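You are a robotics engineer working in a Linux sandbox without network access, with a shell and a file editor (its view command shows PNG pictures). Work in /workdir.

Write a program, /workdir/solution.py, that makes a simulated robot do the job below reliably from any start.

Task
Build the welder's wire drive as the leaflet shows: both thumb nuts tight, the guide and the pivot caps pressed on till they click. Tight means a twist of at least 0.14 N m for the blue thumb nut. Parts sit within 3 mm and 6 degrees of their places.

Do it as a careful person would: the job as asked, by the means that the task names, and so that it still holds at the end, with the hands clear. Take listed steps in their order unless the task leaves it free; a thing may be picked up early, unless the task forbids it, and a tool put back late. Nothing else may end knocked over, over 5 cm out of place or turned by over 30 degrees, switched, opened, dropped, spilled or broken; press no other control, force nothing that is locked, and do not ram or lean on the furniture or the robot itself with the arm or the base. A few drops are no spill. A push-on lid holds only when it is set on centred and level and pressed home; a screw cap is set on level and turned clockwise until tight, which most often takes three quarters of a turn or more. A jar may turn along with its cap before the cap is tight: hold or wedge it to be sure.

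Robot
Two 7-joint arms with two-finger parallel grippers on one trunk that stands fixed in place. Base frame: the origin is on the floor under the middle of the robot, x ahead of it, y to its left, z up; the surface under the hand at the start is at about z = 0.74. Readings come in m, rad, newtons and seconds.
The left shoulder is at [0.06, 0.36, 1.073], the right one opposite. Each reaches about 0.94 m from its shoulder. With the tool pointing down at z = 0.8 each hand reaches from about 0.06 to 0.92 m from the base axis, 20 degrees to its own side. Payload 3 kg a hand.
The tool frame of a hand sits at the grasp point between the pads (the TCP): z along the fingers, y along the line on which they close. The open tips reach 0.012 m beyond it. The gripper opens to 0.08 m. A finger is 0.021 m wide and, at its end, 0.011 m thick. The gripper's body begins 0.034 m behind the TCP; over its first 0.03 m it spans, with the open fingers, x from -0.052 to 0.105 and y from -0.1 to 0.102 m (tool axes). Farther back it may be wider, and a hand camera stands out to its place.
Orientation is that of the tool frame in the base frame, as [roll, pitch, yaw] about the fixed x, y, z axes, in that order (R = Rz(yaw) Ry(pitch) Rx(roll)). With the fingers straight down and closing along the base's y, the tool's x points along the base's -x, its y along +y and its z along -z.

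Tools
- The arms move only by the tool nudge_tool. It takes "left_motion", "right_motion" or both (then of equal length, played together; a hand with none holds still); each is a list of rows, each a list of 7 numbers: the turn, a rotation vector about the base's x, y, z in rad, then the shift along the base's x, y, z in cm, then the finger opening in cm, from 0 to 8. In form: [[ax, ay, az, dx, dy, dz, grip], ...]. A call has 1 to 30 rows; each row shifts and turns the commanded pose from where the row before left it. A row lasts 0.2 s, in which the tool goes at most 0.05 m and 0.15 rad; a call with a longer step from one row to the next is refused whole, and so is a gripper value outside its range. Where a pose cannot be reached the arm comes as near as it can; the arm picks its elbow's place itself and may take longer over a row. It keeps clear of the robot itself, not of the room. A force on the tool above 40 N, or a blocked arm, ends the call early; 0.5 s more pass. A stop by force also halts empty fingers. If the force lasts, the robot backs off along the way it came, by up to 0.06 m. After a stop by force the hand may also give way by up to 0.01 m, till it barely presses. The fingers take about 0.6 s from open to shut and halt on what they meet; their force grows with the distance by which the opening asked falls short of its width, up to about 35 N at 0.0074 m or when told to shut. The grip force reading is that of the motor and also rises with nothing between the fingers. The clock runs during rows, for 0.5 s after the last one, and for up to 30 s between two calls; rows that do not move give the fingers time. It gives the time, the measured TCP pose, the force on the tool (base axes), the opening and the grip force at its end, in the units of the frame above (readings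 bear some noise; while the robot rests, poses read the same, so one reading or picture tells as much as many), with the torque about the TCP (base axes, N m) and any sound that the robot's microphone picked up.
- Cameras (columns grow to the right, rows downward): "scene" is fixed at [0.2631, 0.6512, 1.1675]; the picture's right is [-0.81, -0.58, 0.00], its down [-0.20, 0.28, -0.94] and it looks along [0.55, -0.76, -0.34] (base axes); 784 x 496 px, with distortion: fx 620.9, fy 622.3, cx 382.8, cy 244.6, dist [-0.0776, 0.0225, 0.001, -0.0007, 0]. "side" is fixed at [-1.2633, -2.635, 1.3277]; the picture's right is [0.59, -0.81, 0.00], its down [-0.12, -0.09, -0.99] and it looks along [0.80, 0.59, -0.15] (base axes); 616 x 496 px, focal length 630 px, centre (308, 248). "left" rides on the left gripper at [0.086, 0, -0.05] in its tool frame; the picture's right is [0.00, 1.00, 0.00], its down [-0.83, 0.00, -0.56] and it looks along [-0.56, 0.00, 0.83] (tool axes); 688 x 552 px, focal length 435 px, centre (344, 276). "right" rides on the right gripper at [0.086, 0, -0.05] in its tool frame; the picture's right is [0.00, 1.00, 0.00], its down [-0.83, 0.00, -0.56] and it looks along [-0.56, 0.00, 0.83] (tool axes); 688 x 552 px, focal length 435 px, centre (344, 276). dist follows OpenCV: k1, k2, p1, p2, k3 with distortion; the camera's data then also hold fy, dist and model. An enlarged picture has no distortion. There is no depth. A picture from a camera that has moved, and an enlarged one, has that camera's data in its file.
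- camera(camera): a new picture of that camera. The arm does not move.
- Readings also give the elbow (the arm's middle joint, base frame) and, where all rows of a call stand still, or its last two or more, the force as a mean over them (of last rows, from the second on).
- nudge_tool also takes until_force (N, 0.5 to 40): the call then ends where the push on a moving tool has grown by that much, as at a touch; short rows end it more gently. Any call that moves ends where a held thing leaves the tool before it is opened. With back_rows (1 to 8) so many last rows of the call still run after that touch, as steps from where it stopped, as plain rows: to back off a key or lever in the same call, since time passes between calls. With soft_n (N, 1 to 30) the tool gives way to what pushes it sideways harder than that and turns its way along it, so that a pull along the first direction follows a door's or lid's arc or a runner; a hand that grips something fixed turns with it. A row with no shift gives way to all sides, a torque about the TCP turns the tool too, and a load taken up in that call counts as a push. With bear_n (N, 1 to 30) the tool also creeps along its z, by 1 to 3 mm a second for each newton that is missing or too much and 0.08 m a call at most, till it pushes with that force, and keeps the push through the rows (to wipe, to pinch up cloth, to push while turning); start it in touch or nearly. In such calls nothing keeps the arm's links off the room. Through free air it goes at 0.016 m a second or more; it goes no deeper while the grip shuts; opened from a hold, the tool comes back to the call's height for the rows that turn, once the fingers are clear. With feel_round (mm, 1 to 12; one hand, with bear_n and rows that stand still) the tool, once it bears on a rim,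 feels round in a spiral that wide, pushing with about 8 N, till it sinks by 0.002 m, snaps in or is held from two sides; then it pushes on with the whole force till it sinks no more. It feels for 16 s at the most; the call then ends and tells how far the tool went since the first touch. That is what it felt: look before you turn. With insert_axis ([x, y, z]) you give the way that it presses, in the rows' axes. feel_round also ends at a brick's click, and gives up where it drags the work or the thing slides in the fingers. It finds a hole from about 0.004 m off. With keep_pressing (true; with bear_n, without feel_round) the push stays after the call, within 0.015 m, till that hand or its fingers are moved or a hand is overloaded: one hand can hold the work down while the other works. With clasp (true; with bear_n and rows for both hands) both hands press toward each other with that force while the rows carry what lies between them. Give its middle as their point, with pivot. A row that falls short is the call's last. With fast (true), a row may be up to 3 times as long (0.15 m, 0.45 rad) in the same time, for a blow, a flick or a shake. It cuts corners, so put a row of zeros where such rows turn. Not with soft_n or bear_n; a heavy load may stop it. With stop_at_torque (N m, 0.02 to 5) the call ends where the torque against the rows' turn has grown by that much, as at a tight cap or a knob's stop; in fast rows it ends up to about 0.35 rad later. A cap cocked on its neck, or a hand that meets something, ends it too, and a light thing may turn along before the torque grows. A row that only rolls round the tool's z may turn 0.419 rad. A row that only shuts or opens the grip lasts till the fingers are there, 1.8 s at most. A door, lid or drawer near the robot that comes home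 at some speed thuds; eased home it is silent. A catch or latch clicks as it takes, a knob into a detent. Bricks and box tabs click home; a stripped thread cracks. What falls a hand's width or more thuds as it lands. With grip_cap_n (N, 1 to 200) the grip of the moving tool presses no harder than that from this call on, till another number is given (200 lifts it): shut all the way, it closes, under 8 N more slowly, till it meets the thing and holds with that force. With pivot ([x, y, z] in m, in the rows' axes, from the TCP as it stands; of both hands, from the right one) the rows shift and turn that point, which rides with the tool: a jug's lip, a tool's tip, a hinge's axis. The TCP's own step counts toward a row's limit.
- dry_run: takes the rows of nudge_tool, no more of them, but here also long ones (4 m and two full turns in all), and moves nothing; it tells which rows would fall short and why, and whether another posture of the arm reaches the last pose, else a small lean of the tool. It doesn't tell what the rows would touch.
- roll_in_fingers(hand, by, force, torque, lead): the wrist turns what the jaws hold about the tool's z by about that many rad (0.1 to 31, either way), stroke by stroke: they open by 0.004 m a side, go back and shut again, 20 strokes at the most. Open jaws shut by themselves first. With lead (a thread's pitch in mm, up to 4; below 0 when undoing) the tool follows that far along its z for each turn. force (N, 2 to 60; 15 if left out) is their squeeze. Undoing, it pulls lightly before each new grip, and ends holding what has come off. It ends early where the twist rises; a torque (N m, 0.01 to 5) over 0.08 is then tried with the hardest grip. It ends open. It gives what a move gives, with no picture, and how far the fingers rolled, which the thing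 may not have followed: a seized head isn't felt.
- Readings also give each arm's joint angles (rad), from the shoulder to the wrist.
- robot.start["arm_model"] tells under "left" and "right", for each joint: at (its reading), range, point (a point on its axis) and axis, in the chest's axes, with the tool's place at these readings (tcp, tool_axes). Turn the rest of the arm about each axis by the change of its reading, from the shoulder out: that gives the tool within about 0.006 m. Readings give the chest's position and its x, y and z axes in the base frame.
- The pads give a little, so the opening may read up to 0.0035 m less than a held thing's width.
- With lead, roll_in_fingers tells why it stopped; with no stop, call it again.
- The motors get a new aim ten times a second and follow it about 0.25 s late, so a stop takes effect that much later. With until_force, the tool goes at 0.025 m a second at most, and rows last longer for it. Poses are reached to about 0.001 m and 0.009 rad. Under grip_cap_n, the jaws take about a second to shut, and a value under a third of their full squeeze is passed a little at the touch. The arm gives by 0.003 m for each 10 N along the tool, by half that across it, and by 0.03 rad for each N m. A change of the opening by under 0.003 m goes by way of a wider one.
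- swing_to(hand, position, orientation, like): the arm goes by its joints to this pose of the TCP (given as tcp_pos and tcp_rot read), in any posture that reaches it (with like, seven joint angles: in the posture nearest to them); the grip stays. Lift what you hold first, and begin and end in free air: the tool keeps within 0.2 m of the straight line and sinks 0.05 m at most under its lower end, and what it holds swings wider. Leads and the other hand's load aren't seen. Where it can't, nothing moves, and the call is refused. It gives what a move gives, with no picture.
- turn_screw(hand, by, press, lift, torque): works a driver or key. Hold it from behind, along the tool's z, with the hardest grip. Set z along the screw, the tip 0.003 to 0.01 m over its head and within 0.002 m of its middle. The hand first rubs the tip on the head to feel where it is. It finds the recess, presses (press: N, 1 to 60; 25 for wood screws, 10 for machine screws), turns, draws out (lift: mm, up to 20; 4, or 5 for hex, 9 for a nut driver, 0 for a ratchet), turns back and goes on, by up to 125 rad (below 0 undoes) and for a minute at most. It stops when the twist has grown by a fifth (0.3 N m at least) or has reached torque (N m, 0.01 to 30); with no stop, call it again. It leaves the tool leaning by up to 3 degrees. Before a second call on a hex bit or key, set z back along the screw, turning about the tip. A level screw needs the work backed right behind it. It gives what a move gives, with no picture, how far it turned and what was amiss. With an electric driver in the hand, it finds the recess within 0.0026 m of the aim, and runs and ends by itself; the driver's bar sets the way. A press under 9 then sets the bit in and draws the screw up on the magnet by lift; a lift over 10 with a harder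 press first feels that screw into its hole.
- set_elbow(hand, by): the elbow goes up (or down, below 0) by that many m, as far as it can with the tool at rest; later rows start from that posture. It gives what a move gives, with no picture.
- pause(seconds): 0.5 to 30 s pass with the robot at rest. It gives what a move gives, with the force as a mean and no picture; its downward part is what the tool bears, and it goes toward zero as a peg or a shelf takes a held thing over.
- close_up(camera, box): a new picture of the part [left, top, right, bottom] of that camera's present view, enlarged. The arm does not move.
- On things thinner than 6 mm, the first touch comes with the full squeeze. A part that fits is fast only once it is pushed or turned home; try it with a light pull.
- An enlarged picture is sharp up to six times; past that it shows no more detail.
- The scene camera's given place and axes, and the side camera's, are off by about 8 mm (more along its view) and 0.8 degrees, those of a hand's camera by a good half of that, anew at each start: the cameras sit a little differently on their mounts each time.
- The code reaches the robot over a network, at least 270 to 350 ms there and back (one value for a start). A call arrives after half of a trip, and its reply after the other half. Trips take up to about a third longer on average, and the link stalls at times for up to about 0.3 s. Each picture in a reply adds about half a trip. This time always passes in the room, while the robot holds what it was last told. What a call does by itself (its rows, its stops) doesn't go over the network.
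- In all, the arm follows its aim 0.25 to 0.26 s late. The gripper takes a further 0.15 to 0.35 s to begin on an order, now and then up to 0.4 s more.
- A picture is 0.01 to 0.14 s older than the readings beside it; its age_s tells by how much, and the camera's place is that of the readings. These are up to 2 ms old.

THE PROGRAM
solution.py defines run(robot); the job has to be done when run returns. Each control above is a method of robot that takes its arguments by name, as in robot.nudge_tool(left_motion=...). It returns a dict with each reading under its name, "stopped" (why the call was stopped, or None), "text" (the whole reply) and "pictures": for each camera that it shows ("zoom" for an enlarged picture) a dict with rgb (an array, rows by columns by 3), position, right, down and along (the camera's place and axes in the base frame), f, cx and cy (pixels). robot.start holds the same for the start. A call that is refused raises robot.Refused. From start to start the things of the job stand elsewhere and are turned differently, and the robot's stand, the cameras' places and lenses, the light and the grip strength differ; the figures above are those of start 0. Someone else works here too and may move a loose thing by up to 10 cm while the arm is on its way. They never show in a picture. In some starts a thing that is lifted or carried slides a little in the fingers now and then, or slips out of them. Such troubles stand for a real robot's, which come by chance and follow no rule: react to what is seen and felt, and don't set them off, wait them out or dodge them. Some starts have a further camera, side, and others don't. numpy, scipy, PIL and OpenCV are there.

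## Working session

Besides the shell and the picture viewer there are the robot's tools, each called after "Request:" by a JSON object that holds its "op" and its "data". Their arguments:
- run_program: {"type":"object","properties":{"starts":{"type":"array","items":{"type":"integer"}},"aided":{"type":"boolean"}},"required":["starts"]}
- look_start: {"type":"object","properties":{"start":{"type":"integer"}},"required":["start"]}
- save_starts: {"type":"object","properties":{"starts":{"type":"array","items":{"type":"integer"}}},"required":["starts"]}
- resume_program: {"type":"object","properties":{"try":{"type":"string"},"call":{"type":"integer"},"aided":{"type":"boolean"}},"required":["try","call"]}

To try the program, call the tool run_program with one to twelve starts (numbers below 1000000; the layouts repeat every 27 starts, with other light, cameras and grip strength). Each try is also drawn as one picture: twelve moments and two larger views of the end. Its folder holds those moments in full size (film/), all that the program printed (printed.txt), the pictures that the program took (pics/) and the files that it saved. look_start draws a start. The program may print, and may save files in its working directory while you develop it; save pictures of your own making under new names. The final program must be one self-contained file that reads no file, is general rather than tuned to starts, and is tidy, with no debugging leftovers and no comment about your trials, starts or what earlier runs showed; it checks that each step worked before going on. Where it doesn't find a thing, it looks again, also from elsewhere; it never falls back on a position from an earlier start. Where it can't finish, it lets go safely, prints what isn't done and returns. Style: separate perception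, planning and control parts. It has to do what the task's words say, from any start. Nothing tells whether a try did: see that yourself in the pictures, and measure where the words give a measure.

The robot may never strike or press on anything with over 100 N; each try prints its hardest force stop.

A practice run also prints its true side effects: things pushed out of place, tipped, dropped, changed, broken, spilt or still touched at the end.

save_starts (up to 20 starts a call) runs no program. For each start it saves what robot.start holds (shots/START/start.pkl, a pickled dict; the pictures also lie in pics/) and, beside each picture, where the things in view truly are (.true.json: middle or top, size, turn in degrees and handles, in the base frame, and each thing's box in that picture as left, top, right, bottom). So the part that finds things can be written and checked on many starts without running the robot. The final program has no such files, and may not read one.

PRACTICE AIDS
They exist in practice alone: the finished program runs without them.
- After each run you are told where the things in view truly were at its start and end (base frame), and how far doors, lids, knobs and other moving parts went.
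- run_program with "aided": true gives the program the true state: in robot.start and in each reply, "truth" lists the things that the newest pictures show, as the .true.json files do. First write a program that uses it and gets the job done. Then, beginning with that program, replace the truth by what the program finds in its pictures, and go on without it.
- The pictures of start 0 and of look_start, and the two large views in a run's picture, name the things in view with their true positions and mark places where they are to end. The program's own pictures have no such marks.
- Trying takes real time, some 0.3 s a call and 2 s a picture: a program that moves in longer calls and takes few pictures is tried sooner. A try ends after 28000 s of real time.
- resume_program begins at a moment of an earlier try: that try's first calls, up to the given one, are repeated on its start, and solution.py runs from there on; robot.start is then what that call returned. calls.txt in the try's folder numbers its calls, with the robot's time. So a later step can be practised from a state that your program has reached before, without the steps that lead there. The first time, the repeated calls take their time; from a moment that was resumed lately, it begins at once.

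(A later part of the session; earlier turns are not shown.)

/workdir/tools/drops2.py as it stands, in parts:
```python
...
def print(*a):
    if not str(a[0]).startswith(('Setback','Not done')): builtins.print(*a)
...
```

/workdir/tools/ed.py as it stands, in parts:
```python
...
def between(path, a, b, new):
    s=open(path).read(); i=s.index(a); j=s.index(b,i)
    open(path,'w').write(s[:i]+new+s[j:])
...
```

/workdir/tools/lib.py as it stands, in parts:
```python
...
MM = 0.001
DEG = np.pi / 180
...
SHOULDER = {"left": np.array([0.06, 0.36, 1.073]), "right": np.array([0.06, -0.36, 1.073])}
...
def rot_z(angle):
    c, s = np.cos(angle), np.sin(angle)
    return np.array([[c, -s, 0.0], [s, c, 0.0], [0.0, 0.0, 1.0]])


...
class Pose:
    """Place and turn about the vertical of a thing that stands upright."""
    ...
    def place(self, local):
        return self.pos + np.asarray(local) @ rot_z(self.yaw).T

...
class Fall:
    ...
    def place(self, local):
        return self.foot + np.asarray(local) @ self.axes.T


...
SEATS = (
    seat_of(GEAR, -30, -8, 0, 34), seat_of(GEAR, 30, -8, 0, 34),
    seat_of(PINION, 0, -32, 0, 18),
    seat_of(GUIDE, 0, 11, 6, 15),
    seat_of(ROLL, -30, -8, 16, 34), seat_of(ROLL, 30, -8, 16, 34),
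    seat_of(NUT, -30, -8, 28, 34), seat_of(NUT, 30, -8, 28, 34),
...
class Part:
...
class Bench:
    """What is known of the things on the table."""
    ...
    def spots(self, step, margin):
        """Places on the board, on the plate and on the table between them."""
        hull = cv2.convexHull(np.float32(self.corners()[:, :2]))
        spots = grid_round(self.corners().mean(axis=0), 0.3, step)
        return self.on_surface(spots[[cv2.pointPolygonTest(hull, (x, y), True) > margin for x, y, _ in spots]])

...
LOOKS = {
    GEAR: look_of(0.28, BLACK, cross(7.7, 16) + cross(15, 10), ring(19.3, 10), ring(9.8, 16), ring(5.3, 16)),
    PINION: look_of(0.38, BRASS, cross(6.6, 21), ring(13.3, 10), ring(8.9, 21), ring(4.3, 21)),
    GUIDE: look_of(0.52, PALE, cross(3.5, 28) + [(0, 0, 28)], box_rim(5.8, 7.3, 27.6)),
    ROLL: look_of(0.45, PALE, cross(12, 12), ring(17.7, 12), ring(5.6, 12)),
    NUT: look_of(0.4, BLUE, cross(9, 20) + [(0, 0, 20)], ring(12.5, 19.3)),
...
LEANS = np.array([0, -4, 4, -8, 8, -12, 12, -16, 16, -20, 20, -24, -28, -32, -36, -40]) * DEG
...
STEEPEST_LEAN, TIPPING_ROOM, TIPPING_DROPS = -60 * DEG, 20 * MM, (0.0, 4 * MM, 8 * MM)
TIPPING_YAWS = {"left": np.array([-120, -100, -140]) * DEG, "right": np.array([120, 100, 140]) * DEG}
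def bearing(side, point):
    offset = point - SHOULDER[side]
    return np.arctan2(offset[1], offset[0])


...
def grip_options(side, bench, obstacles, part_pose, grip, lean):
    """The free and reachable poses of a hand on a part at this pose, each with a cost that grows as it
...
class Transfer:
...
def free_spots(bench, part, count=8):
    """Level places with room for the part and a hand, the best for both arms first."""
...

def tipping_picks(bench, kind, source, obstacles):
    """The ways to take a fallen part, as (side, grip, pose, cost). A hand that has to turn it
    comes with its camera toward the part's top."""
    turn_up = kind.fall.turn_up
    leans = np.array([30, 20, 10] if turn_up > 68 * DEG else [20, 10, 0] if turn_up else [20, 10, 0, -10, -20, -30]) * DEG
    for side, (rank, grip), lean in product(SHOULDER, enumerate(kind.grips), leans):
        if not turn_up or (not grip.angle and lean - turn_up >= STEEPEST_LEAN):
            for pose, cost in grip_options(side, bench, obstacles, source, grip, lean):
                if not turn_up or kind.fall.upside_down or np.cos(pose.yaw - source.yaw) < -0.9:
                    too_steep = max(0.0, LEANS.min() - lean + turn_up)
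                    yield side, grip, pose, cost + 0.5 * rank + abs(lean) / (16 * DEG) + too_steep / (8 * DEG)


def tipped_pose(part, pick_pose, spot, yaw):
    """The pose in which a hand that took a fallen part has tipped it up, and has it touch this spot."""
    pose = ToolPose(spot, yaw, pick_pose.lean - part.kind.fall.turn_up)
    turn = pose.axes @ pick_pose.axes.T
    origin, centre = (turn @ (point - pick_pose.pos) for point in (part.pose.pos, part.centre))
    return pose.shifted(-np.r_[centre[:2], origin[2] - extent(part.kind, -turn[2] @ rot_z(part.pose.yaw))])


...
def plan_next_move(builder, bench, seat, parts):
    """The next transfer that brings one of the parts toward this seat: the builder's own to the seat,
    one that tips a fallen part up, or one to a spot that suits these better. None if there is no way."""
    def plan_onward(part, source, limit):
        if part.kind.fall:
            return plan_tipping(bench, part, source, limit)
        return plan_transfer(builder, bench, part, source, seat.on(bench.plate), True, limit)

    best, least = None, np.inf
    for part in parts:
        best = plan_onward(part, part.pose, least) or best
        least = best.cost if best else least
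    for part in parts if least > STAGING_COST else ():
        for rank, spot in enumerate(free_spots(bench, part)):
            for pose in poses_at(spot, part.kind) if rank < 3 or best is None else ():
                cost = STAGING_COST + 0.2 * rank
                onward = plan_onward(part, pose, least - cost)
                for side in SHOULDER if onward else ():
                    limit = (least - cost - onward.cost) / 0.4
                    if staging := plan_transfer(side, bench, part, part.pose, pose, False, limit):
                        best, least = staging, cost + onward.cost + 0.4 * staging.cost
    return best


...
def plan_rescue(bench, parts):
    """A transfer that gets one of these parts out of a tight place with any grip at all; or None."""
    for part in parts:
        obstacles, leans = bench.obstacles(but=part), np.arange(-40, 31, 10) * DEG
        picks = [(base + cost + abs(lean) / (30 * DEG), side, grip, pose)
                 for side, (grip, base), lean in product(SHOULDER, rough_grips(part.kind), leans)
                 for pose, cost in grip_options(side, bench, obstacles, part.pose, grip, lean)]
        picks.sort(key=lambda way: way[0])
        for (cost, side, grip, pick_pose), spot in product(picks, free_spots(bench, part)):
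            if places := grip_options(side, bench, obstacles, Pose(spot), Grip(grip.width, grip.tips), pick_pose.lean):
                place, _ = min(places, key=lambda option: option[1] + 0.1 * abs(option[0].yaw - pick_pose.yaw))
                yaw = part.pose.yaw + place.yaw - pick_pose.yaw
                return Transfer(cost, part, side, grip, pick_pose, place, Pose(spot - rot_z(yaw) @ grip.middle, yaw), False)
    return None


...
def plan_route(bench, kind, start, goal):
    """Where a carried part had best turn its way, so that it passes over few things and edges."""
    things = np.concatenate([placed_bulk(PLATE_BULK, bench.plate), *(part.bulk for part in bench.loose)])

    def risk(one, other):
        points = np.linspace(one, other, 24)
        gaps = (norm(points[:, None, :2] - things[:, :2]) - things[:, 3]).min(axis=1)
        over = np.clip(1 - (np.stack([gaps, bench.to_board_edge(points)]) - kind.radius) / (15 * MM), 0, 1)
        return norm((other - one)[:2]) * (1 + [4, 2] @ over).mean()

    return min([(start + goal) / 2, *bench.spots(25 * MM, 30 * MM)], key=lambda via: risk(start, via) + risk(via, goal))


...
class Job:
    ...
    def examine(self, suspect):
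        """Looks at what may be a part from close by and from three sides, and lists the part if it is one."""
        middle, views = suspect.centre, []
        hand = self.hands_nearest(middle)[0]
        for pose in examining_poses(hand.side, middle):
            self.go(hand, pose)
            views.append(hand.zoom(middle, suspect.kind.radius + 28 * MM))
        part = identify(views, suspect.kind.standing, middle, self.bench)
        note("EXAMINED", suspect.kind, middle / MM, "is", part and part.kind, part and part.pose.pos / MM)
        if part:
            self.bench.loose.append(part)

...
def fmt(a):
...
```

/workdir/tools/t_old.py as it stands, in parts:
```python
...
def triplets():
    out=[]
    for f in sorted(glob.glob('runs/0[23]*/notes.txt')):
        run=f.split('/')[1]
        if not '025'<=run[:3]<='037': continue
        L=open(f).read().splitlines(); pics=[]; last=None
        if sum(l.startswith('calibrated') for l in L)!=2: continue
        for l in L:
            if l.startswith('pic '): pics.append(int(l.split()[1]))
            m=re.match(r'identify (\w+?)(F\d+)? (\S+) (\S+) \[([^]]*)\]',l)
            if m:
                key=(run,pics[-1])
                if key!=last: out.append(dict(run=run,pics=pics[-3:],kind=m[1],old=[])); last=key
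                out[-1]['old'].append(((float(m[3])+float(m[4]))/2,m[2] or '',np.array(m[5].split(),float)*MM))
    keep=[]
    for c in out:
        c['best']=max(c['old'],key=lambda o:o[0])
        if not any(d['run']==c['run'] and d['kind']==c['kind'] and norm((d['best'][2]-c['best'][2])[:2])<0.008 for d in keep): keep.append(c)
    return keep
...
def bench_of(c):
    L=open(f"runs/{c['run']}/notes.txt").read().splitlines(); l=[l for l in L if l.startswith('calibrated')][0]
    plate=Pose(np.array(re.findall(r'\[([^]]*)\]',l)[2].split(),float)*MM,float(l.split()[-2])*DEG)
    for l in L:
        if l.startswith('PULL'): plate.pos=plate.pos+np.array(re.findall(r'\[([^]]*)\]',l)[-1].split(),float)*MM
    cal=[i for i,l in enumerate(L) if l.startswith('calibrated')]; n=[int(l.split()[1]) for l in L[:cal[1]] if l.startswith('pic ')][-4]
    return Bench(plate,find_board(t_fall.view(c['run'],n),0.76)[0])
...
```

```bash
cd /workdir; cat src/b_perception.py
```

```text
# ======================================================================================
# Perception
# ======================================================================================

class View:
    """A picture of a hand camera. `mount` corrects the camera's given place (three shifts
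    and three turns in its own axes). Pixel (0, 0) is the middle of the first pixel."""

    def __init__(self, picture, mount=np.zeros(6)):
        self.picture = picture
        self.rgb = picture["rgb"]
        self.f = picture["f"]
        self.centre = np.array([picture["cx"], picture["cy"]]) - 0.5
        u, _, vt = np.linalg.svd(np.column_stack([picture["right"], picture["down"], picture["along"]]))
        self.origin = np.asarray(picture["position"]) + u @ vt @ mount[:3]
        self.axes = u @ vt @ cv2.Rodrigues(mount[3:])[0]
        self.derived = {}

    def scale(self, point):
        """Pixels to the metre at this point."""
        return self.f / max((point - self.origin) @ self.axes[:, 2], 0.03)

    def project(self, points, shifts=np.zeros(3)):
        x, y, z = (points @ axis + (shifts - self.origin) @ axis for axis in self.axes.T)
        scale = self.f / np.maximum(z, 1e-3)
        return np.stack([self.centre[0] + x * scale, self.centre[1] + y * scale], axis=-1)

    def to_level(self, pixels, z):
        q = (np.asarray(pixels, float) - self.centre) / self.f
        rays = np.concatenate([q, np.ones_like(q[..., :1])], axis=-1) @ self.axes.T
        return self.origin + rays * (z - self.origin[2]) / np.minimum(rays[..., 2:], -1e-3)

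    def inside(self, pixels, margin=0):
        height, width = self.rgb.shape[:2]
        u, v = pixels[..., 0], pixels[..., 1]
        return (u >= margin) & (u <= width - 1 - margin) & (v >= margin) & (v <= height - 1 - margin)

    def shows_well(self, points):
        """Whether the points are clear of the picture's border and of the fingers."""
        pixels = self.project(points)
        return self.inside(pixels, 30) & (pixels[..., 1] < 0.66 * len(self.rgb))

    def remembered(self, make, *settings):
        """The image that `make` derives from this picture; it is made only once."""
        if (make, settings) not in self.derived:
            self.derived[make, settings] = make(self.rgb, *settings)
        return self.derived[make, settings]

    def edges(self, point):
        """The picture's edge field, at a blur that suits things near this point."""
        return self.remembered(edge_field, max(1.0, round(2 * 0.6 * MM * self.scale(point)) / 2))


def pick(image, pixels):
    """The values of an image at the pixels nearest to these."""
    u, v = (np.clip(np.rint(pixels[..., k]).astype(int), 0, image.shape[1 - k] - 1) for k in range(2))
    return image[v, u]


def tones(rgb, blur):
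    """The picture with its dark tones spread out, blurred by so many pixels."""
    return cv2.GaussianBlur(np.sqrt(rgb.astype(np.float32) + 6), (0, 0), blur)


def edge_field(rgb, blur):
    """For each pixel a complex number: the edge's strength (under 1) at twice its normal's angle."""
    image = tones(rgb, blur)
    du, dv = (cv2.Sobel(image, cv2.CV_32F, *order) * blur / 8 for order in ((1, 0), (0, 1)))
    doubled = (du ** 2 - dv ** 2).sum(axis=2) + 2j * (du * dv).sum(axis=2)
    strength = np.sqrt(np.abs(doubled))
    return doubled / np.maximum(strength, 1e-6) / (strength + 0.3)


def colour_mask(rgb, bounds):
    """Where (red over green, blue over green, brightness) lie within the bounds."""
    red, green, blue = cv2.split(cv2.GaussianBlur(rgb, (0, 0), 0.8).astype(np.float32) + 2)
    return cv2.inRange(cv2.merge([red / green, blue / green, (red + green + blue) / 3 - 2]), *bounds) // 255


# ---- outlines and their fit to a picture ---------------------------------------------

def ring(radius, z, x=0.0, y=0.0, span=(0, 360)):
    """Rows of (point, tangent) along a level circle, from sizes in mm."""
    count = int(np.clip(3 * radius, 20, 44) * (span[1] - span[0]) / 360)
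    angle = (span[0] + (span[1] - span[0]) * (np.arange(count) + 0.5) / count) * DEG
    out = np.column_stack([np.cos(angle), np.sin(angle), 0 * angle])
    return np.stack([(radius * out + [x, y, z]) * MM, np.cross(UP, out)], axis=1)


def stroke(start, end, count=9):
    start, end = np.array(start, float), np.array(end, float)
    points = start + np.linspace(0.12, 0.88, count)[:, None] * (end - start)
    return np.stack([points * MM, np.tile((end - start) / norm(end - start), (count, 1))], axis=1)


def flanks(start, end, radius, eye, count):
    """The two sides of a cylinder as seen from the eye."""
    side = np.cross(np.subtract(end, start), eye - start)
    side *= radius / max(norm(side), 1e-6)
    return np.concatenate([stroke(start + way, end + way, count) for way in (side, -side)])


def box_rim(half_x, half_y, z):
    corners = np.array([[half_x, -half_y, z], [half_x, half_y, z], [-half_x, half_y, z], [-half_x, -half_y, z]])
    return np.concatenate([stroke(corners[k], corners[(k + 1) % 4]) for k in range(4)])


def moved_outline(outline, axes, shift):
    return outline @ axes.T + [shift, np.zeros(3)]


def project_outline(view, outline, pos, axes):
    """Pixels and unit normals of an outline that has this place and these axes, and which are in view."""
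    points = pos + outline[:, 0] @ axes.T
    pixels = view.project(points)
    along = view.project(points + 0.2 * MM * outline[:, 1] @ axes.T) - pixels
    normals = along[:, ::-1] * [1, -1] / np.maximum(norm(along), 1e-9)[:, None]
    return pixels, normals, view.inside(pixels, 2)


def outline_score(view, edges, outline, places, axes):
    """From 0 (no edges along the outline) toward 1, for each of the places; they lie close together."""
    _, normals, _ = project_outline(view, outline, np.reshape(places, (-1, 3)).mean(axis=0), axes)
    pixels = view.project(outline[:, 0] @ axes.T, places[..., None, :])
    seen, match = view.inside(pixels, 2), (pick(edges, pixels) * (normals @ [1, -1j]) ** 2).real
    return (match * seen).sum(axis=-1) / np.maximum(seen.sum(axis=-1), 0.4 * len(outline))


def nearest_edges(image, pixels, normals, reach):
    """For each pixel, the offset along its normal of a strong edge close by, and a weight."""
    offsets = np.linspace(-2.5 * reach, 2.5 * reach, 41)
    step = offsets[1] - offsets[0]
    where = np.moveaxis(pixels[:, None] + offsets[:, None] * normals[:, None], -1, 0)[::-1]
    profile = np.stack([map_coordinates(image[..., k], where, order=1, mode="nearest") for k in range(3)], axis=-1)
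    slope = norm(gaussian_filter1d(profile, max(0.7 / step, 0.8), axis=1, order=1, mode="nearest")) / step
    peak = (slope[:, 1:-1] >= slope[:, :-2]) & (slope[:, 1:-1] > slope[:, 2:])
    merit = np.sqrt(slope[:, 1:-1]) * np.exp(-0.5 * (offsets[1:-1] / reach) ** 2) * peak
    best = merit.argmax(axis=1) + 1
    before, at, after = (slope[np.arange(len(pixels)), best + k] for k in (-1, 0, 1))
    refined = offsets[best] + 0.5 * step * (before - after) / np.minimum(before - 2 * at + after, -1e-9)
    found = merit.max(axis=1) > 0
    return np.where(found, refined, 0), found * at / (at + 0.15)


def polish(view, outline, placement, start, spread):
    """Fits the numbers that `placement` turns into (place, axes), so that the outline lies on
    the picture's edges; they are expected within `spread` of zero."""
    x, spread = np.array(start, float), np.array(spread)
    scale = view.scale(placement(x)[0])
    tight = max(0.2 * MM * scale, 0.5)
    for reach in (1.0 * MM, 0.6 * MM, 0.4 * MM):
        pixels, normals, seen = project_outline(view, outline, *placement(x))
        if seen.sum() < 10:
            break
        pixels, normals, used = pixels[seen], normals[seen], outline[seen, 0]
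        offsets, weights = nearest_edges(view.remembered(tones, 0.8), pixels, normals, max(reach * scale, 1.0))

        def residuals(x):
            pos, axes = placement(x)
            gaps = ((view.project(pos + used @ axes.T) - pixels) * normals).sum(axis=1) - offsets
            return np.r_[weights * np.arcsinh(gaps / tight), x / spread]

        x = least_squares(residuals, x, x_scale=spread, ftol=1e-4).x
    return x


def calibrate(sightings, points_of, start):
    """Fits a camera's mount and the numbers that `points_of` turns into points, to several
    (picture, {point's index: pixel}). Gives both, and the typical residual in pixels."""
    def residuals(x):
        points = points_of(x[6:])
        errors = [View(picture, x[:6]).project(points[list(pixels)]) - np.array(list(pixels.values()))
                  for picture, pixels in sightings if pixels]
        return np.r_[np.concatenate(errors).ravel(), 0.1 * x[:3] / (6 * MM), 0.1 * x[3:6] / (0.5 * DEG)]

    fit = least_squares(residuals, np.r_[np.zeros(6), start], x_scale=MM, loss="soft_l1", f_scale=0.3, ftol=1e-6)
    return fit.x[:6], fit.x[6:], 1.5 * np.median(np.abs(fit.fun[:-6]))


# ---- the parts -----------------------------------------------------------------------

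@dataclass(frozen=True)
class Look:
    """How a kind of part shows: the least score that counts as a match, the bounds of its
    colour, points on its top that have this colour, and its edges."""
    least: float
    colour: tuple
    face: np.ndarray
    outline: np.ndarray | None = None


def look_of(least, colour, face, *edges):
    return Look(least, colour, np.array(face, float) * MM, np.concatenate(edges))


def cross(radius, z):
    return [(radius, 0, z), (-radius, 0, z), (0, radius, z), (0, -radius, z)]


EDGE_STEP, TILE, FAINT = 1.8, 70 * MM, 0.24
BLACK = ((0.7, 0.75, 0), (1.35, 1.5, 135))
RED = ((1.7, 0.5, 20), (9, 2, 255))
BRASS = ((0.95, 0.1, 40), (1.7, 0.82, 255))
PALE = ((0.8, 0.84, 70), (1.2, 1.25, 255))
BLUE = ((0.3, 1.2, 30), (1.0, 3, 255))
YELLOW = ((1.0, 0.05, 50), (1.6, 0.5, 255))
WOOD = ((1.07, 0.5, 45), (1.5, 0.85, 255))
LOOKS = {
    GEAR: look_of(0.28, BLACK, cross(7.7, 16) + cross(15, 10), ring(19.3, 10), ring(9.8, 16), ring(5.3, 16)),
    PINION: look_of(0.38, BRASS, cross(6.6, 21), ring(13.3, 10), ring(8.9, 21), ring(4.3, 21)),
    GUIDE: look_of(0.52, PALE, cross(3.5, 28) + [(0, 0, 28)], box_rim(5.8, 7.3, 27.6)),
    ROLL: look_of(0.45, PALE, cross(12, 12), ring(17.7, 12), ring(5.6, 12)),
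    NUT: look_of(0.4, BLUE, cross(9, 20) + [(0, 0, 20)], ring(12.5, 19.3)),
    ARM: look_of(0.45, RED, [(34, 0, 23), (15, 0, 23)] + cross(8.2, 24),
                 ring(9.8, 24, span=(50, 310)), ring(4.2, 24), ring(3.8, 26, 45), ring(7.4, 23, 45, span=(-90, 90)),
                 stroke((7, 7.4, 23), (47, 7.4, 23)), stroke((7, -7.4, 23), (47, -7.4, 23))),
    CAP: look_of(0.5, YELLOW, cross(5.5, 14) + [(0, 0, 14)], ring(8.8, 12.9)),
}


CORES = {  # points within each part that have its colour from all sides
    GEAR: cross(15, 5), PINION: cross(10, 5) + cross(6, 17), GUIDE: cross(3, 4) + cross(3, 24), ROLL: cross(12, 6),
    NUT: cross(8, 15) + cross(5, 4), ARM: cross(6.5, 5) + [(0, 6, 20), (0, -6, 20), (18, 0, 18), (30, 0, 18)],
    CAP: cross(5.5, 7)}
TUBE_ENDS = np.array(millimetres((9, 0, 16), (-9, 0, 16)))
LOOKS |= {kind: Look(0.3, LOOKS[kind.standing].colour, kind.fall.place(millimetres(*CORES[kind.standing])))
          for kind in FALLEN}


def rim_of(solid, z):
    """Rows of (point, tangent) round a solid, evenly spaced."""
    angle = (np.arange(361) + 0.5) * DEG
    loop = solid.farthest(np.column_stack([np.cos(angle), np.sin(angle)]))
    length = np.r_[0, np.cumsum(norm(np.diff(loop, axis=0)))]
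    marks = np.arange(EDGE_STEP / 2, length[-1], EDGE_STEP)
    at, ahead = (np.column_stack([np.interp(marks + lead, length, values) for values in (*loop.T, 0 * length + z)])
                 for lead in (0, 0.01))
    return np.stack([at * MM, (ahead - at) / norm(ahead - at)[:, None]], axis=1)


def evened(edges, eye):
    """The edges, spaced anew so that they weigh alike in all directions of the picture; a straight line won't match."""
    across = edges[:, 1] @ np.linalg.svd(eye[None])[2][1:].T @ [1, 1j]
    lengths, directions = np.abs(across), np.exp(2j * np.angle(across))
    weights = np.cumsum(lengths * (1 - (directions * np.average(directions, weights=lengths).conj()).real))
    count = int(lengths.sum())
    return edges[np.searchsorted(weights, (np.arange(count) + 0.5) / count * weights[-1])]


@cache
def visible_edges(kind, eye):
    """The edges of an upright part that show from this direction."""
    eye, pieces = np.array(eye) / norm(eye), []
    for solid in SOLIDS[kind]:
        ways = [[-eye[1], eye[0]], [eye[1], -eye[0]]] if solid.radius else list(product((-1, 1), repeat=2))
        pieces += [rim_of(solid, z) for z in (solid.low, solid.high)] * solid.rims
        pieces += [stroke((*xy, solid.low), (*xy, solid.high), int((solid.high - solid.low) / EDGE_STEP))
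                   for xy in solid.farthest(np.array(ways))]
    edges = np.concatenate(pieces)
    rays = edges[:, :1] / MM + np.geomspace(0.7, 60, 20)[:, None] * eye
    hidden = np.any([solid.encloses(rays) for solid in SOLIDS[kind]], axis=(0, 2))
    return evened(edges[~hidden], eye)


def whole_outline(kind, view, pose):
    """All the edges of a part that show in this view."""
    axes, foot = (kind.fall.axes, kind.fall.foot) if kind.fall else (np.eye(3), np.zeros(3))
    eye = pose.local(view.origin) @ axes
    return moved_outline(visible_edges(kind.standing, tuple(np.rint(10 * eye / norm(eye)))), axes, foot)


def outline_of(kind, view, pose):
    return whole_outline(kind, view, pose) if kind.fall else LOOKS[kind].outline


def likely_places(view, kind, places):
    """Those of the places at which the picture has a part's colour, and edges that run in various directions."""
    pixels = view.project(places + np.median(LOOKS[kind].face[:, 2]) * UP)
    places, pixels = places[view.inside(pixels)], pixels[view.inside(pixels)]
    if not len(places):
        return places
    edges, window = view.edges(places.mean(axis=0)), (int(2 * kind.radius * view.scale(places.mean(axis=0))),) * 2
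    edges = edges * (np.abs(edges) > 0.25)
    tint, strength, real, imag = (cv2.blur(np.float32(image), window) for image in (
        view.remembered(colour_mask, LOOKS[kind].colour), np.abs(edges), edges.real, edges.imag))
    return places[pick((tint > 0.08) & (strength - np.hypot(real, imag) > 0.1), pixels)]


def search(view, kind, places, count=1, yaws=None, glints=0):
    """The best poses of a kind of part among these places of its foot, with their scores.
    So many points of its face may have another colour than its own as `glints` allows."""
    look = LOOKS[kind]
    if yaws is None:
        places, yaws = likely_places(view, kind, places), np.arange(0, max(kind.period, 1e-3), 2 * MM / kind.radius)
    places = places[view.inside(view.project(places + np.median(look.face[:, 2]) * UP))]
    if not len(places):
        return []
    mask, edges = view.remembered(colour_mask, look.colour), view.edges(places.mean(axis=0))
    tiles, rows = np.rint((places - places.mean(axis=0)) / TILE) @ [100, 1, 0], [np.zeros((0, 5))]
< truncated lines 302-313 >
...  best = rows[rows[:, 4].argmax()]
        found.append((Pose(best[:3], best[3]), best[4]))
        rows = rows[norm(rows[:, :2] - best[:2]) > 17 * MM]
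    return found


def refine(view, kind, pose):
    """The pose of a standing part, fitted to the picture's edges."""
    def placement(x):
        return pose.pos + [x[0], x[1], 0], rot_z(pose.yaw + x[2] * (kind.period > 0))

    x = polish(view, outline_of(kind, view, pose), placement, np.zeros(3), [3 * MM, 3 * MM, 5 * DEG])
    return Pose(placement(x)[0], pose.yaw + x[2])


def locate(view, kind, guesses, radius, turn=12 * DEG, strictness=1.0):
    """The pose of a part that stands within this radius and turn of one of the guessed poses, or None."""
    turns = np.arange(-turn, turn + DEG, 3 * DEG) if kind.period else np.zeros(1)
    found = [search(view, kind, grid_round(near.pos, radius, 0.8 * MM), yaws=near.yaw + turns, glints=1)
             for near in guesses]
    pose, score = max(chain(*found), key=lambda pair: pair[1], default=(None, 0.0))
    note("locate", kind, score, pose and (pose.pos - guesses[0].pos) / MM, *(s for _, s in chain(*found)))
    return refine(view, kind, pose) if score > strictness * LOOKS[kind].least else None


def lookalikes(kind, pose):
    """The poses that are hard to tell from this one at a distance: an arm may have its ends swapped."""
    return [pose, Pose(pose.place(2 * kind.middle), pose.yaw + np.pi)] if kind is ARM else [pose]


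def find_parts(view, places, wanted, taken=()):
    """The parts of the wanted kinds that are at these places, clear of the parts already taken."""
    seen = [(score - LOOKS[kind].least, Part(kind, pose))
            for kind in dict.fromkeys(wanted) for pose, score in search(view, kind, places, 5)]
    parts = []
    for margin, part in sorted(seen, key=lambda pair: -pair[0]):
        room = wanted.count(part.kind) > sum(other.kind is part.kind for other in parts)
        if margin > 0 and room and all(gap_between(part.bulk, other.bulk) > -6 * MM for other in [*parts, *taken]):
            parts.append(Part(part.kind, refine(view, part.kind, part.pose)))
    return parts


def evidence(view, part):
    """How much of a part's edges this picture shows; a match counts for more, the more edges it rests on."""
    pose, outline = part.pose, whole_outline(part.kind, view, part.pose)
    return (outline_score(view, view.edges(pose.pos), outline, pose.pos, rot_z(pose.yaw)) - 0.27) * len(outline)


def shows_colours(view, part):
    """Whether a part's colour shows where it should, and on a guide also the brass of its tube."""
    def share(colour, points):
        return pick(view.remembered(colour_mask, colour), view.project(part.pose.place(points))).mean()

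    kind = part.kind
    has_tube = kind.standing is not GUIDE or share(BRASS, kind.fall.place(TUBE_ENDS) if kind.fall else TUBE_ENDS) > 0
    return has_tube and share(LOOKS[kind].colour, LOOKS[kind].face) > 0.5


def find_suspects(view, bench):
    """What may be missing parts: first those that plainly stand upright, then the others, the likeliest first."""
    places = bench.places()
    yield from find_parts(view, places, bench.missing(), bench.fitted_parts() + bench.loose)
    places = places[view.shows_well(places)]
    seen = [Part(kind, pose) for kind in LOOKS if kind.standing in bench.missing()
            for pose, score in search(view, kind, places, 6) if score > FAINT]
    yield from sorted(seen, key=lambda part: (not shows_colours(view, part), -evidence(view, part)))


def triangulate(views, part, eye):
    """The part, slid along the line of sight from the eye to where all of the pictures show it best, and their scores."""
    kind, pose = part.kind, part.pose
    slides = np.linspace(-12, 12, 25)[:, None] * MM * (eye - pose.pos) / norm(eye - pose.pos)
    places = (grid_round(pose.pos, 1.7 * MM, 0.8 * MM)[:, None] + slides).reshape(-1, 3)
    yaws = pose.yaw + np.array([-4, -2, 0, 2, 4] if kind.period else [0]) * DEG
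    scores = np.array([[outline_score(view, view.edges(pose.pos), whole_outline(kind, view, pose), places, rot_z(yaw))
                        for view in views] for yaw in yaws])
    turn, place = np.unravel_index(scores.sum(axis=1).argmax(), (len(yaws), len(places)))
    return Part(kind, Pose(places[place], yaws[turn])), scores[turn, :, place]


def identify(views, standing, middle, bench):
    """The part of this kind that the pictures show near this point, however it lies; None if they show no new one."""
    best, found, least = -np.inf, None, 0.3 if standing is GUIDE else 0.38
    kinds = [kind for kind in LOOKS if kind.standing is standing]
    for kind, view, level in product(kinds, views, bench.levels_at(middle)):
        places = grid_round(np.r_[middle[:2], level], 26 * MM + norm(kind.middle), 1.2 * MM)
        for pose, score in search(view, kind, places, 2):
            if score > FAINT:
                part, scores = triangulate(views, Part(kind, pose), view.origin)
                scores *= [shows_colours(other, part) for other in views]
                weight = sum(evidence(other, part) for other in views)
                if weight > best and np.median(scores) > least and bench.has_room_for(part):
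                    note("identify", kind, scores, weight, part.pose.pos / MM, part.pose.yaw / DEG)
                    best, found = weight, part
    return found and Part(found.kind, Pose(bench.on_level(found.pose.pos), found.pose.yaw))


def calibrate_on_parts(pictures, parts):
    """A camera's mount from several pictures of the same parts, and the residual in pixels."""
    mount, tops = np.zeros(6), np.array([part.pose.raised(part.kind.height).pos for part in parts])
    for radius in (16 * MM, 5 * MM):
        sightings = []
        for picture in pictures:
            view, pixels = View(picture, mount), {}
            for k, (part, top) in enumerate(zip(parts, tops)):
                pose = locate(view, part.kind, [Pose(top - part.kind.height * UP, part.pose.yaw)], radius, 3 * DEG)
                if pose:
                    pixels[k] = view.project(pose.raised(part.kind.height).pos)
            sightings.append((picture, pixels))
        note("sightings", [len(pixels) for _, pixels in sightings])
        if sum(len(pixels) >= 3 for _, pixels in sightings) < 3:
            return mount, np.inf
        mount, x, residual = calibrate(sightings, lambda x: np.c_[x.reshape(-1, 2), tops[:, 2]], tops[:, :2].ravel())
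        tops[:, :2] = x.reshape(-1, 2)
    return mount, residual


def points_on(view, part, pixels):
    """Where the pixels' rays first meet the part; NaN for those that miss it."""
    points, bulk = np.full((len(pixels), 3), np.nan), part.bulk
    for z in np.arange(part.pose.pos[2], bulk[:, 2].max() + 0.5 * MM, 0.5 * MM):
        at = view.to_level(pixels, z)
        hit = ((norm(at[:, None, :2] - bulk[:, :2]) < bulk[:, 3] + 0.7 * MM) & (z < bulk[:, 2] + 0.5 * MM)).any(axis=1)
        points[hit] = at[hit]
    return points


def slide_in_hand(hold, before, tool, after):
    """How far a held part has sunk and pitched between two pictures, and how well its edges
    match then (1 at best). `tool` is the hand's pose in the first picture."""
    part = Part(hold.kind, hold.part_at(tool))
    edges = before.edges(part.pose.pos)
    pixels = np.argwhere(edges[::2, ::4].real < -0.15)[:, ::-1] * [4, 2]
    points = tool.local(points_on(before, part, pixels))
    between_pads = np.abs(points[:, 1]) < hold.grip.width / 2 - 2 * MM
    points, edges = points[between_pads], pick(edges, pixels[between_pads])
    later = after.edges(after.origin + after.axes @ before.axes.T @ (part.pose.pos - before.origin))
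    sinks, results = np.arange(-3, 12, 0.25) * MM, []
    for pitch in np.arange(-12, 13, 2) * DEG:
        moved = tool.place(points @ rot_y(pitch).T - sinks[:, None, None] * UP)
        seen = after.project(after.origin + (moved - before.origin) @ before.axes @ after.axes.T)
        match = (pick(later, seen) * edges.conj()).real.sum(axis=1) / max((np.abs(edges) ** 2).sum(), 1.0)
        results.append((match.max() - 0.005 * abs(pitch) / DEG, sinks[match.argmax()], pitch))
    match, sunk, pitch = max(results)
    return sunk, pitch, match


def find_on_pin(view, seat, plate):
    """The pose of a part that is on this seat's pin, at any height; None if it doesn't show there."""
    target, look = seat.on(plate), LOOKS[seat.kind]
    across = np.cross(UP, target.pos - view.origin)
    heights = np.arange(-4 * MM, seat.pin_length + 4 * MM, 0.4 * MM)
    places = (target.pos + heights[:, None, None] * UP
              + np.linspace(-2 * MM, 2 * MM, 9)[:, None] * across / norm(across)).reshape(-1, 3)
    best, pose = 0.8 * look.least, None
    for yaw in target.yaw + (np.arange(-22, 23) * DEG if seat.kind.period else np.zeros(1)):
        face = view.project(places[:, None] + look.face @ rot_z(yaw).T)
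        tinted = pick(view.remembered(colour_mask, look.colour), face).mean(axis=1) > 0.45
        scores = tinted * outline_score(view, view.edges(target.pos), look.outline, places, rot_z(yaw))
        if scores.max() > best:
            best, pose = scores.max(), Pose(np.r_[target.pos[:2], places[scores.argmax(), 2]], yaw)
    note("seat score", best)
    return pose


def is_seated(seen, target):
    return seen.pos[2] - target.pos[2] < 3.2 * MM


# ---- the board -----------------------------------------------------------------------

def find_board(view, z):
    """The pose of the parts board's top as far as it shows, and whether all of it does."""
    wood = cv2.morphologyEx(view.remembered(colour_mask, WOOD), cv2.MORPH_OPEN, np.ones((5, 5), np.uint8))
    contours, _ = cv2.findContours(wood, cv2.RETR_EXTERNAL, cv2.CHAIN_APPROX_SIMPLE)
    for contour in sorted(contours, key=cv2.contourArea, reverse=True):
        middle, sides, angle = cv2.minAreaRect(np.float32(view.to_level(contour[:, 0], z)[:, :2]))
        if min(sides) > 0.5 * BOARD_HALF and max(sides) < 2.5 * BOARD_HALF:
            return Pose(np.r_[middle, z], angle * DEG), np.allclose(sides, 2 * BOARD_HALF, atol=18 * MM)
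    return None, False


# ---- the plate -----------------------------------------------------------------------

def find_screw_heads(view, z):
    """Pixels of the dark round spots that have the size of a screw head at this height."""
    grey = cv2.GaussianBlur(view.rgb.astype(np.float32).mean(axis=2), (0, 0), 0.7)
    reach = int(np.clip(5 * view.f * SCREW_RADIUS / (view.origin[2] - z), 15, 151)) | 1
    ground = cv2.morphologyEx(grey, cv2.MORPH_CLOSE, np.ones((reach, reach), np.uint8))
    count, labels, stats, _ = cv2.connectedComponentsWithStats(np.uint8(grey < 0.55 * ground))
    heads = []
    for k in range(1, count):
        left, top, width, height, area = stats[k]
        if area < 12 or not view.inside(np.array([[left, top], [left + width, top + height]]), 5).all():
            continue
        window, corner = np.s_[top - 5:top + height + 5, left - 5:left + width + 5], np.array([left, top]) - 5
        core, patch = np.uint8(labels[window] == k), grey[window]
        spot = view.to_level(np.argwhere(core)[:, ::-1] + corner, z)[:, :2]
        radii = 2 * np.sqrt(np.maximum(np.linalg.eigvalsh(np.cov(spot.T)), 0)) / SCREW_RADIUS
        near = cv2.dilate(core, np.ones((5, 5), np.uint8))
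        rim = cv2.dilate(core, np.ones((7, 7), np.uint8)) > near
        dark, light = np.percentile(patch[core > 0], 30), np.median(patch[rim])
        if radii[0] < 0.72 or radii[1] > 1.45 or dark > 0.5 * light or np.percentile(patch[rim], 5) < 0.65 * light:
            continue
        weight = np.clip(((light - patch) / (light - dark) - 0.25) / 0.5, 0, 1) * near
        rows, columns = np.indices(patch.shape)
        heads.append(np.array([(weight * columns).sum(), (weight * rows).sum()]) / weight.sum() + corner)
    return np.array(heads).reshape(-1, 2)


def fit_flat(local, seen):
    """The upright pose that best lays the local points on the seen ones."""
    a, b = local - local.mean(axis=0), seen - seen.mean(axis=0)
    yaw = np.arctan2((a[:, 0] * b[:, 1] - a[:, 1] * b[:, 0]).sum(), (a[:, :2] * b[:, :2]).sum())
    return Pose(seen.mean(axis=0) - rot_z(yaw) @ local.mean(axis=0), yaw)


def plate_score(view, plate, fitted):
    """How well the plate's pins and the parts on them show at this pose."""
    eye = plate.local(view.origin) / MM
    pieces = [ring(radius, top, x, y) for x, y, radius, top in np.array(PLATE_BOSSES) / MM]
    pieces += [flanks([x, y, 0.4 * top], [x, y, 0.9 * top], radius, eye, 5)
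               for x, y, radius, top in np.array(PLATE_PINS) / MM]
    for seat in {(seat.x, seat.y): seat for seat in fitted}.values():
        pieces.append(moved_outline(LOOKS[seat.kind].outline, rot_z(seat.yaw), [seat.x, seat.y, seat.z]))
    return outline_score(view, view.edges(plate.pos), np.concatenate(pieces), plate.pos, rot_z(plate.yaw))


def plate_poses(view, z, tolerance):
    """The poses of the plate that lay two or more of its screws on dark spots, each with {screw's index: pixel}."""
    pixels = find_screw_heads(view, z + SCREWS[0, 2])
    spots = view.to_level(pixels, z + SCREWS[0, 2])
    for i, j in combinations(range(len(spots)), 2):
        for a, b in permutations(range(len(SCREWS)), 2):
            if abs(norm(SCREWS[a] - SCREWS[b]) - norm(spots[i] - spots[j])) < tolerance:
                gaps = norm(fit_flat(SCREWS[[a, b]], spots[[i, j]]).place(SCREWS)[:, None] - spots)
                found = np.flatnonzero(gaps.min(axis=1) < 1.5 * tolerance)
                which = gaps[found].argmin(axis=1)
                yield fit_flat(SCREWS[found], spots[which]), dict(zip(found, pixels[which]))


def plate_shift(one, other):
    return norm(one.place(SCREWS) - other.place(SCREWS)).max()


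def find_plate(view, z, fitted, tolerance, near=None):
    """The plate's pose and the pixels of its screws, or (None, {}). A pose close to the one
    that it is known to be `near` needs no further proof."""
    best, result = 0.15, (None, {})
    for pose, screws in plate_poses(view, z, tolerance):
        if near and plate_shift(pose, near) < 4 * tolerance:
            score = len(screws)
        else:
            score = plate_score(view, pose, fitted) * (1 + 0.3 * (len(screws) - 2))
        if score > best:
            best, result = score, (pose, screws)
    note("plate score", best, list(map(int, result[1])))
    return result


def is_plate_at(view, plate, fitted):
    """Whether a screw, or else the pins, show where they are at this pose."""
    spots = view.to_level(find_screw_heads(view, plate.pos[2] + SCREWS[0, 2]), plate.pos[2] + SCREWS[0, 2])
    return (norm(spots[:, None] - plate.place(SCREWS)) < 2.5 * MM).any() or plate_score(view, plate, fitted) > 0.06


def calibrate_on_plate(sightings, plate):
    mount, x, residual = calibrate(sightings, lambda x: Pose(x[:3], x[3]).place(SCREWS), np.r_[plate.pos, plate.yaw])
    return mount, Pose(x[:3], x[3]), residual
```

```bash
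cd /workdir; cat src/*.py tools/dev.py > tools/lib.py; cd tools; cat > t_prof.py <<'E'
from t_old import *
import cProfile,pstats
K={fmt(k):k for k in LOOKS}
for f in sorted(glob.glob(f'runs/041_*{sys.argv[1]}/notes.txt')):
    L=open(f).read().splitlines(); run=f.split('/')[1]; b0=bench_of(dict(run=run)); fitted=[]
    for i,l in enumerate(L):
        if l.startswith('PLAN') and l.split()[2]=='None':
            kind=l.split()[1]; ex=[j for j in range(i) if L[j].startswith('EXAMINED') and ' is '+kind in L[j]]
            if not ex: continue
            j=ex[-1]; k=K[L[j].split(' is ')[1].split()[0]]; pos=np.array(re.findall(r'\[([^]]*)\]',L[j])[-1].split(),float)*MM
            if not L[j-1].startswith('identify') or fmt(k)!=sys.argv[2]: continue
            part=Part(k,Pose(pos,float(L[j-1].split()[-1])*DEG))
            seat=[s for s in SEATS if s.kind is k.standing][0]
            bench=Bench(b0.plate,b0.board,[part],[s for s in SEATS[:SEATS.index(seat)]])
            pr=cProfile.Profile(); pr.enable()
            t=time.time(); p=plan_next_move('left',bench,seat,[part]); t1=time.time(); r=plan_rescue(bench,[part]); pr.disable()
            print(t1-t,time.time()-t1,p and fmt(p),r and fmt(r))
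            pstats.Stats(pr).sort_stats('cumtime').print_stats(14)
            sys.exit()
E
OMP_NUM_THREADS=1 timeout 560 python3 t_prof.py 308 rollF17 | cut -c1-170
```

```text
276.74599289894104 0.7768692970275879 None left cost 5.0 w37 askew 0 seat False lean -20 yaw -101->-150 at [634. 133. 757.] to [ 635. -142.  760.] rollF17 
         42531446 function calls (41754786 primitive calls) in 277.222 seconds

   Ordered by: cumulative time
   List reduced from 147 to 14 due to restriction <14>

   ncalls  tottime  percall  cumtime  percall filename:lineno(function)
        1    0.002    0.002  276.746  276.746 /workdir/tools/lib.py:1313(plan_next_move)
   439191   17.138    0.000  236.216    0.001 /workdir/tools/lib.py:1169(clearance)
       97    0.007    0.000  236.091    2.434 /workdir/tools/lib.py:1316(plan_onward)
       97    2.273    0.023  236.085    2.434 /workdir/tools/lib.py:1294(plan_tipping)
   439191  206.807    0.000  216.663    0.000 /workdir/tools/lib.py:1162(bars_beside)
483830/173342    0.419    0.000  204.598    0.001 {built-in method builtins.min}
   465732    0.646    0.000  204.294    0.000 /workdir/tools/lib.py:1306(<genexpr>)
    18097    0.664    0.000   46.476    0.003 /workdir/tools/lib.py:1188(grip_options)
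      192    0.048    0.000   40.642    0.212 /workdir/tools/lib.py:1219(plan_transfer)
   155244    1.754    0.000   18.593    0.000 /workdir/tools/lib.py:1286(tipped_pose)
  1282873    3.308    0.000   10.229    0.000 /workdir/tools/lib.py:109(axes)
  2818540    4.859    0.000    7.729    0.000 /workdir/tools/lib.py:63(rot_z)
   154422    0.699    0.000    5.916    0.000 /workdir/tools/lib.py:1144(can_work)
   878676    3.385    0.000    5.790    0.000 /workdir/tools/lib.py:96(local)
```

```bash
cd /workdir; cp -r src old/src_041b; cat > /tmp/e1.py <<'E'
import sys; sys.path.insert(0,'tools'); from ed import *
between(C,'def tipping_picks(','def tipped_pose(','''def tipping_picks(bench, kind, source, obstacles):
    """The ways to take a fallen part, as (side, grip, pose, cost). A hand that has to turn it
    comes with its camera toward the part's top."""
    turn_up, any_side = kind.fall.turn_up, kind.fall.upside_down or not kind.fall.turn_up
    leans = (30, 20, 10) if turn_up > 68 * DEG else (20, 10, 0) if turn_up else (20, 10, 0, -10, -20, -30)
    for side, (rank, grip), lean in product(SHOULDER, enumerate(kind.grips), np.radians(leans)):
        if turn_up and (grip.angle or lean - turn_up < STEEPEST_LEAN):
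            continue
        options = [(pose, cost) for pose, cost in grip_options(side, bench, obstacles, source, grip, lean)
                   if any_side or np.cos(pose.yaw - source.yaw) < -0.9]
        if options:
            pose, cost = best_option(options, bearing(side, source.pos) + TIPPING_YAWS[side][0])
            too_steep = max(0.0, LEANS.min() - lean + turn_up)
            yield side, grip, pose, cost + 0.5 * rank + abs(lean) / (16 * DEG) + too_steep / (8 * DEG)


''')
sub(C,'''@dataclass
class Transfer:''','''def best_option(options, yaw):
    """The cheapest of the (pose, cost); a turn away from this yaw costs a little too."""
    return min(options, key=lambda option: option[1] + 0.1 * abs(option[0].yaw - yaw))


def can_be_taken(bench, part):
    obstacles = bench.obstacles(but=part)
    return any(grip_options(side, bench, obstacles, part.pose, grip, lean)
               for lean, side, grip in product(LEANS, SHOULDER, part.kind.grips))


@dataclass
class Transfer:''')
sub(C,'''        for rank, spot in enumerate(free_spots(bench, part)):
            for pose in poses_at''','''        for rank, spot in enumerate(free_spots(bench, part) if can_be_taken(bench, part) else ()):
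            for pose in poses_at''')
sub(C,'''                place, _ = min(places, key=lambda option: option[1] + 0.1 * abs(option[0].yaw - pick_pose.yaw))
                yaw = part.pose.yaw + place.yaw - pick_pose.yaw
                return Transfer(cost, part, side, grip, pick_pose, place, Pose(spot - rot_z(yaw) @ grip.middle, yaw), False)
''','''                place, _ = best_option(places, pick_pose.yaw)
                yaw = part.pose.yaw + place.yaw - pick_pose.yaw
                target = Pose(spot - rot_z(yaw) @ grip.middle, yaw)
                return Transfer(cost, part, side, grip, pick_pose, place, target, False)
''')
sub(C,'''    return min([(start + goal) / 2, *bench.spots(25 * MM, 30 * MM)], key=lambda via: risk(start, via) + risk(via, goal))
''','''    vias = [(start + goal) / 2, *bench.spots(25 * MM, 30 * MM)]
    return min(vias, key=lambda via: risk(start, via) + risk(via, goal))
''')
E
python3 /tmp/e1.py; cat src/*.py tools/dev.py > tools/lib.py; python3 tools/final.py; cd tools; OMP_NUM_THREADS=1 timeout 500 python3 t_fail.py 041 | cut -c1-220
```

```text
unused anywhere: ['run']
2190 lines; over 120 columns: [886, 1771, 1893]
305 gear [221. 111. -18.] out [-0. -0. -0.] | next left cost 0.1 w48 askew 0 seat True lean 0 yaw 30->3 | rescue left cost 2.4 w47 askew 0 seat False lean 0 yaw -180->-180 0s
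305 armF180s90 [ 76. 101. -33.] out [-5. -0. -0.] | next None | rescue None 0s
305 armF180s90 [ 76. 101. -33.] out [-5. -0. -0.] | next None | rescue None 0s
306 gear [132.  -3. -38.] out [-0. -0. -0.] | next left cost 1.1 w48 askew 0 seat True lean -8 yaw -80- | rescue left cost 2.7 w47 askew 0 seat False lean -10 yaw -75->-70 1s
306 guideF74 [67.  6. 10.] out [-0.  0.  0.] | next None | rescue None 0s
306 arm [133.  29. -34.] out [ 0. -0. -0.] | next None | rescue left cost 3.4 w54 askew 0 seat False lean -20 yaw -90->-90 1s
307 guide [ 86.  99. -32.] out [-0.  0. -0.] | next None | rescue left cost 3.7 w18 askew 0 seat False lean -30 yaw -132->-1 0s
307 roll [101. 115. -40.] out [-0. -0. -0.] | next left cost 0.1 w36 askew 0 seat True lean 0 yaw 50->3 | rescue left cost 1.8 w36 askew 0 seat False lean 0 yaw -120->-120 0s
307 arm [153. 165. -34.] out [-0. -0. -0.] | next left cost 0.6 w20 askew 0 seat True lean 0 yaw 48->2 | rescue left cost 1.3 w25 askew 0 seat False lean 0 yaw -132->-130 0s
308 rollF17 [116.   3. -35.] out [-2. -6. -0.] | next None | rescue left cost 5.0 w37 askew 0 seat False lean -20 yaw -101->-1 1s
308 capF90 [-54.  47.   9.] out [0. 0. 0.] | next None | rescue left cost 3.5 w22 askew 0 seat False lean -10 yaw 4->0 at  0s
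309 guideF90s90 [ 85. -94. -39.] out [-0. -0. -0.] | next None | rescue left cost 1.0 w21 askew 0 seat False lean 0 yaw 54->50 at  1s
309 roll [ 26. -80. -40.] out [-4. -6. -0.] | next left cost 4.0 w36 askew 0 seat False lean 0 yaw -120 | rescue left cost 3.6 w36 askew 0 seat False lean 10 yaw 60->60 at 2s
310 guideF90s90 [ -42. -151.  -39.] out [ 0. -0. -0.] | next None | rescue left cost 6.7 w30 askew 0 seat False lean -20 yaw -206->-2 0s
310 nutF65 [-125.  -94.  -32.] out [ 0. -0. -0.] | next None | rescue left cost 1.4 w27 askew 0 seat False lean 0 yaw -92->-90 a 1s
310 arm [-183.  -29.  -34.] out [-0. -0. -0.] | next left cost 0.7 w20 askew 0 seat True lean 0 yaw 56->- | rescue left cost 1.3 w25 askew 0 seat False lean 0 yaw -124->-120 1s
```

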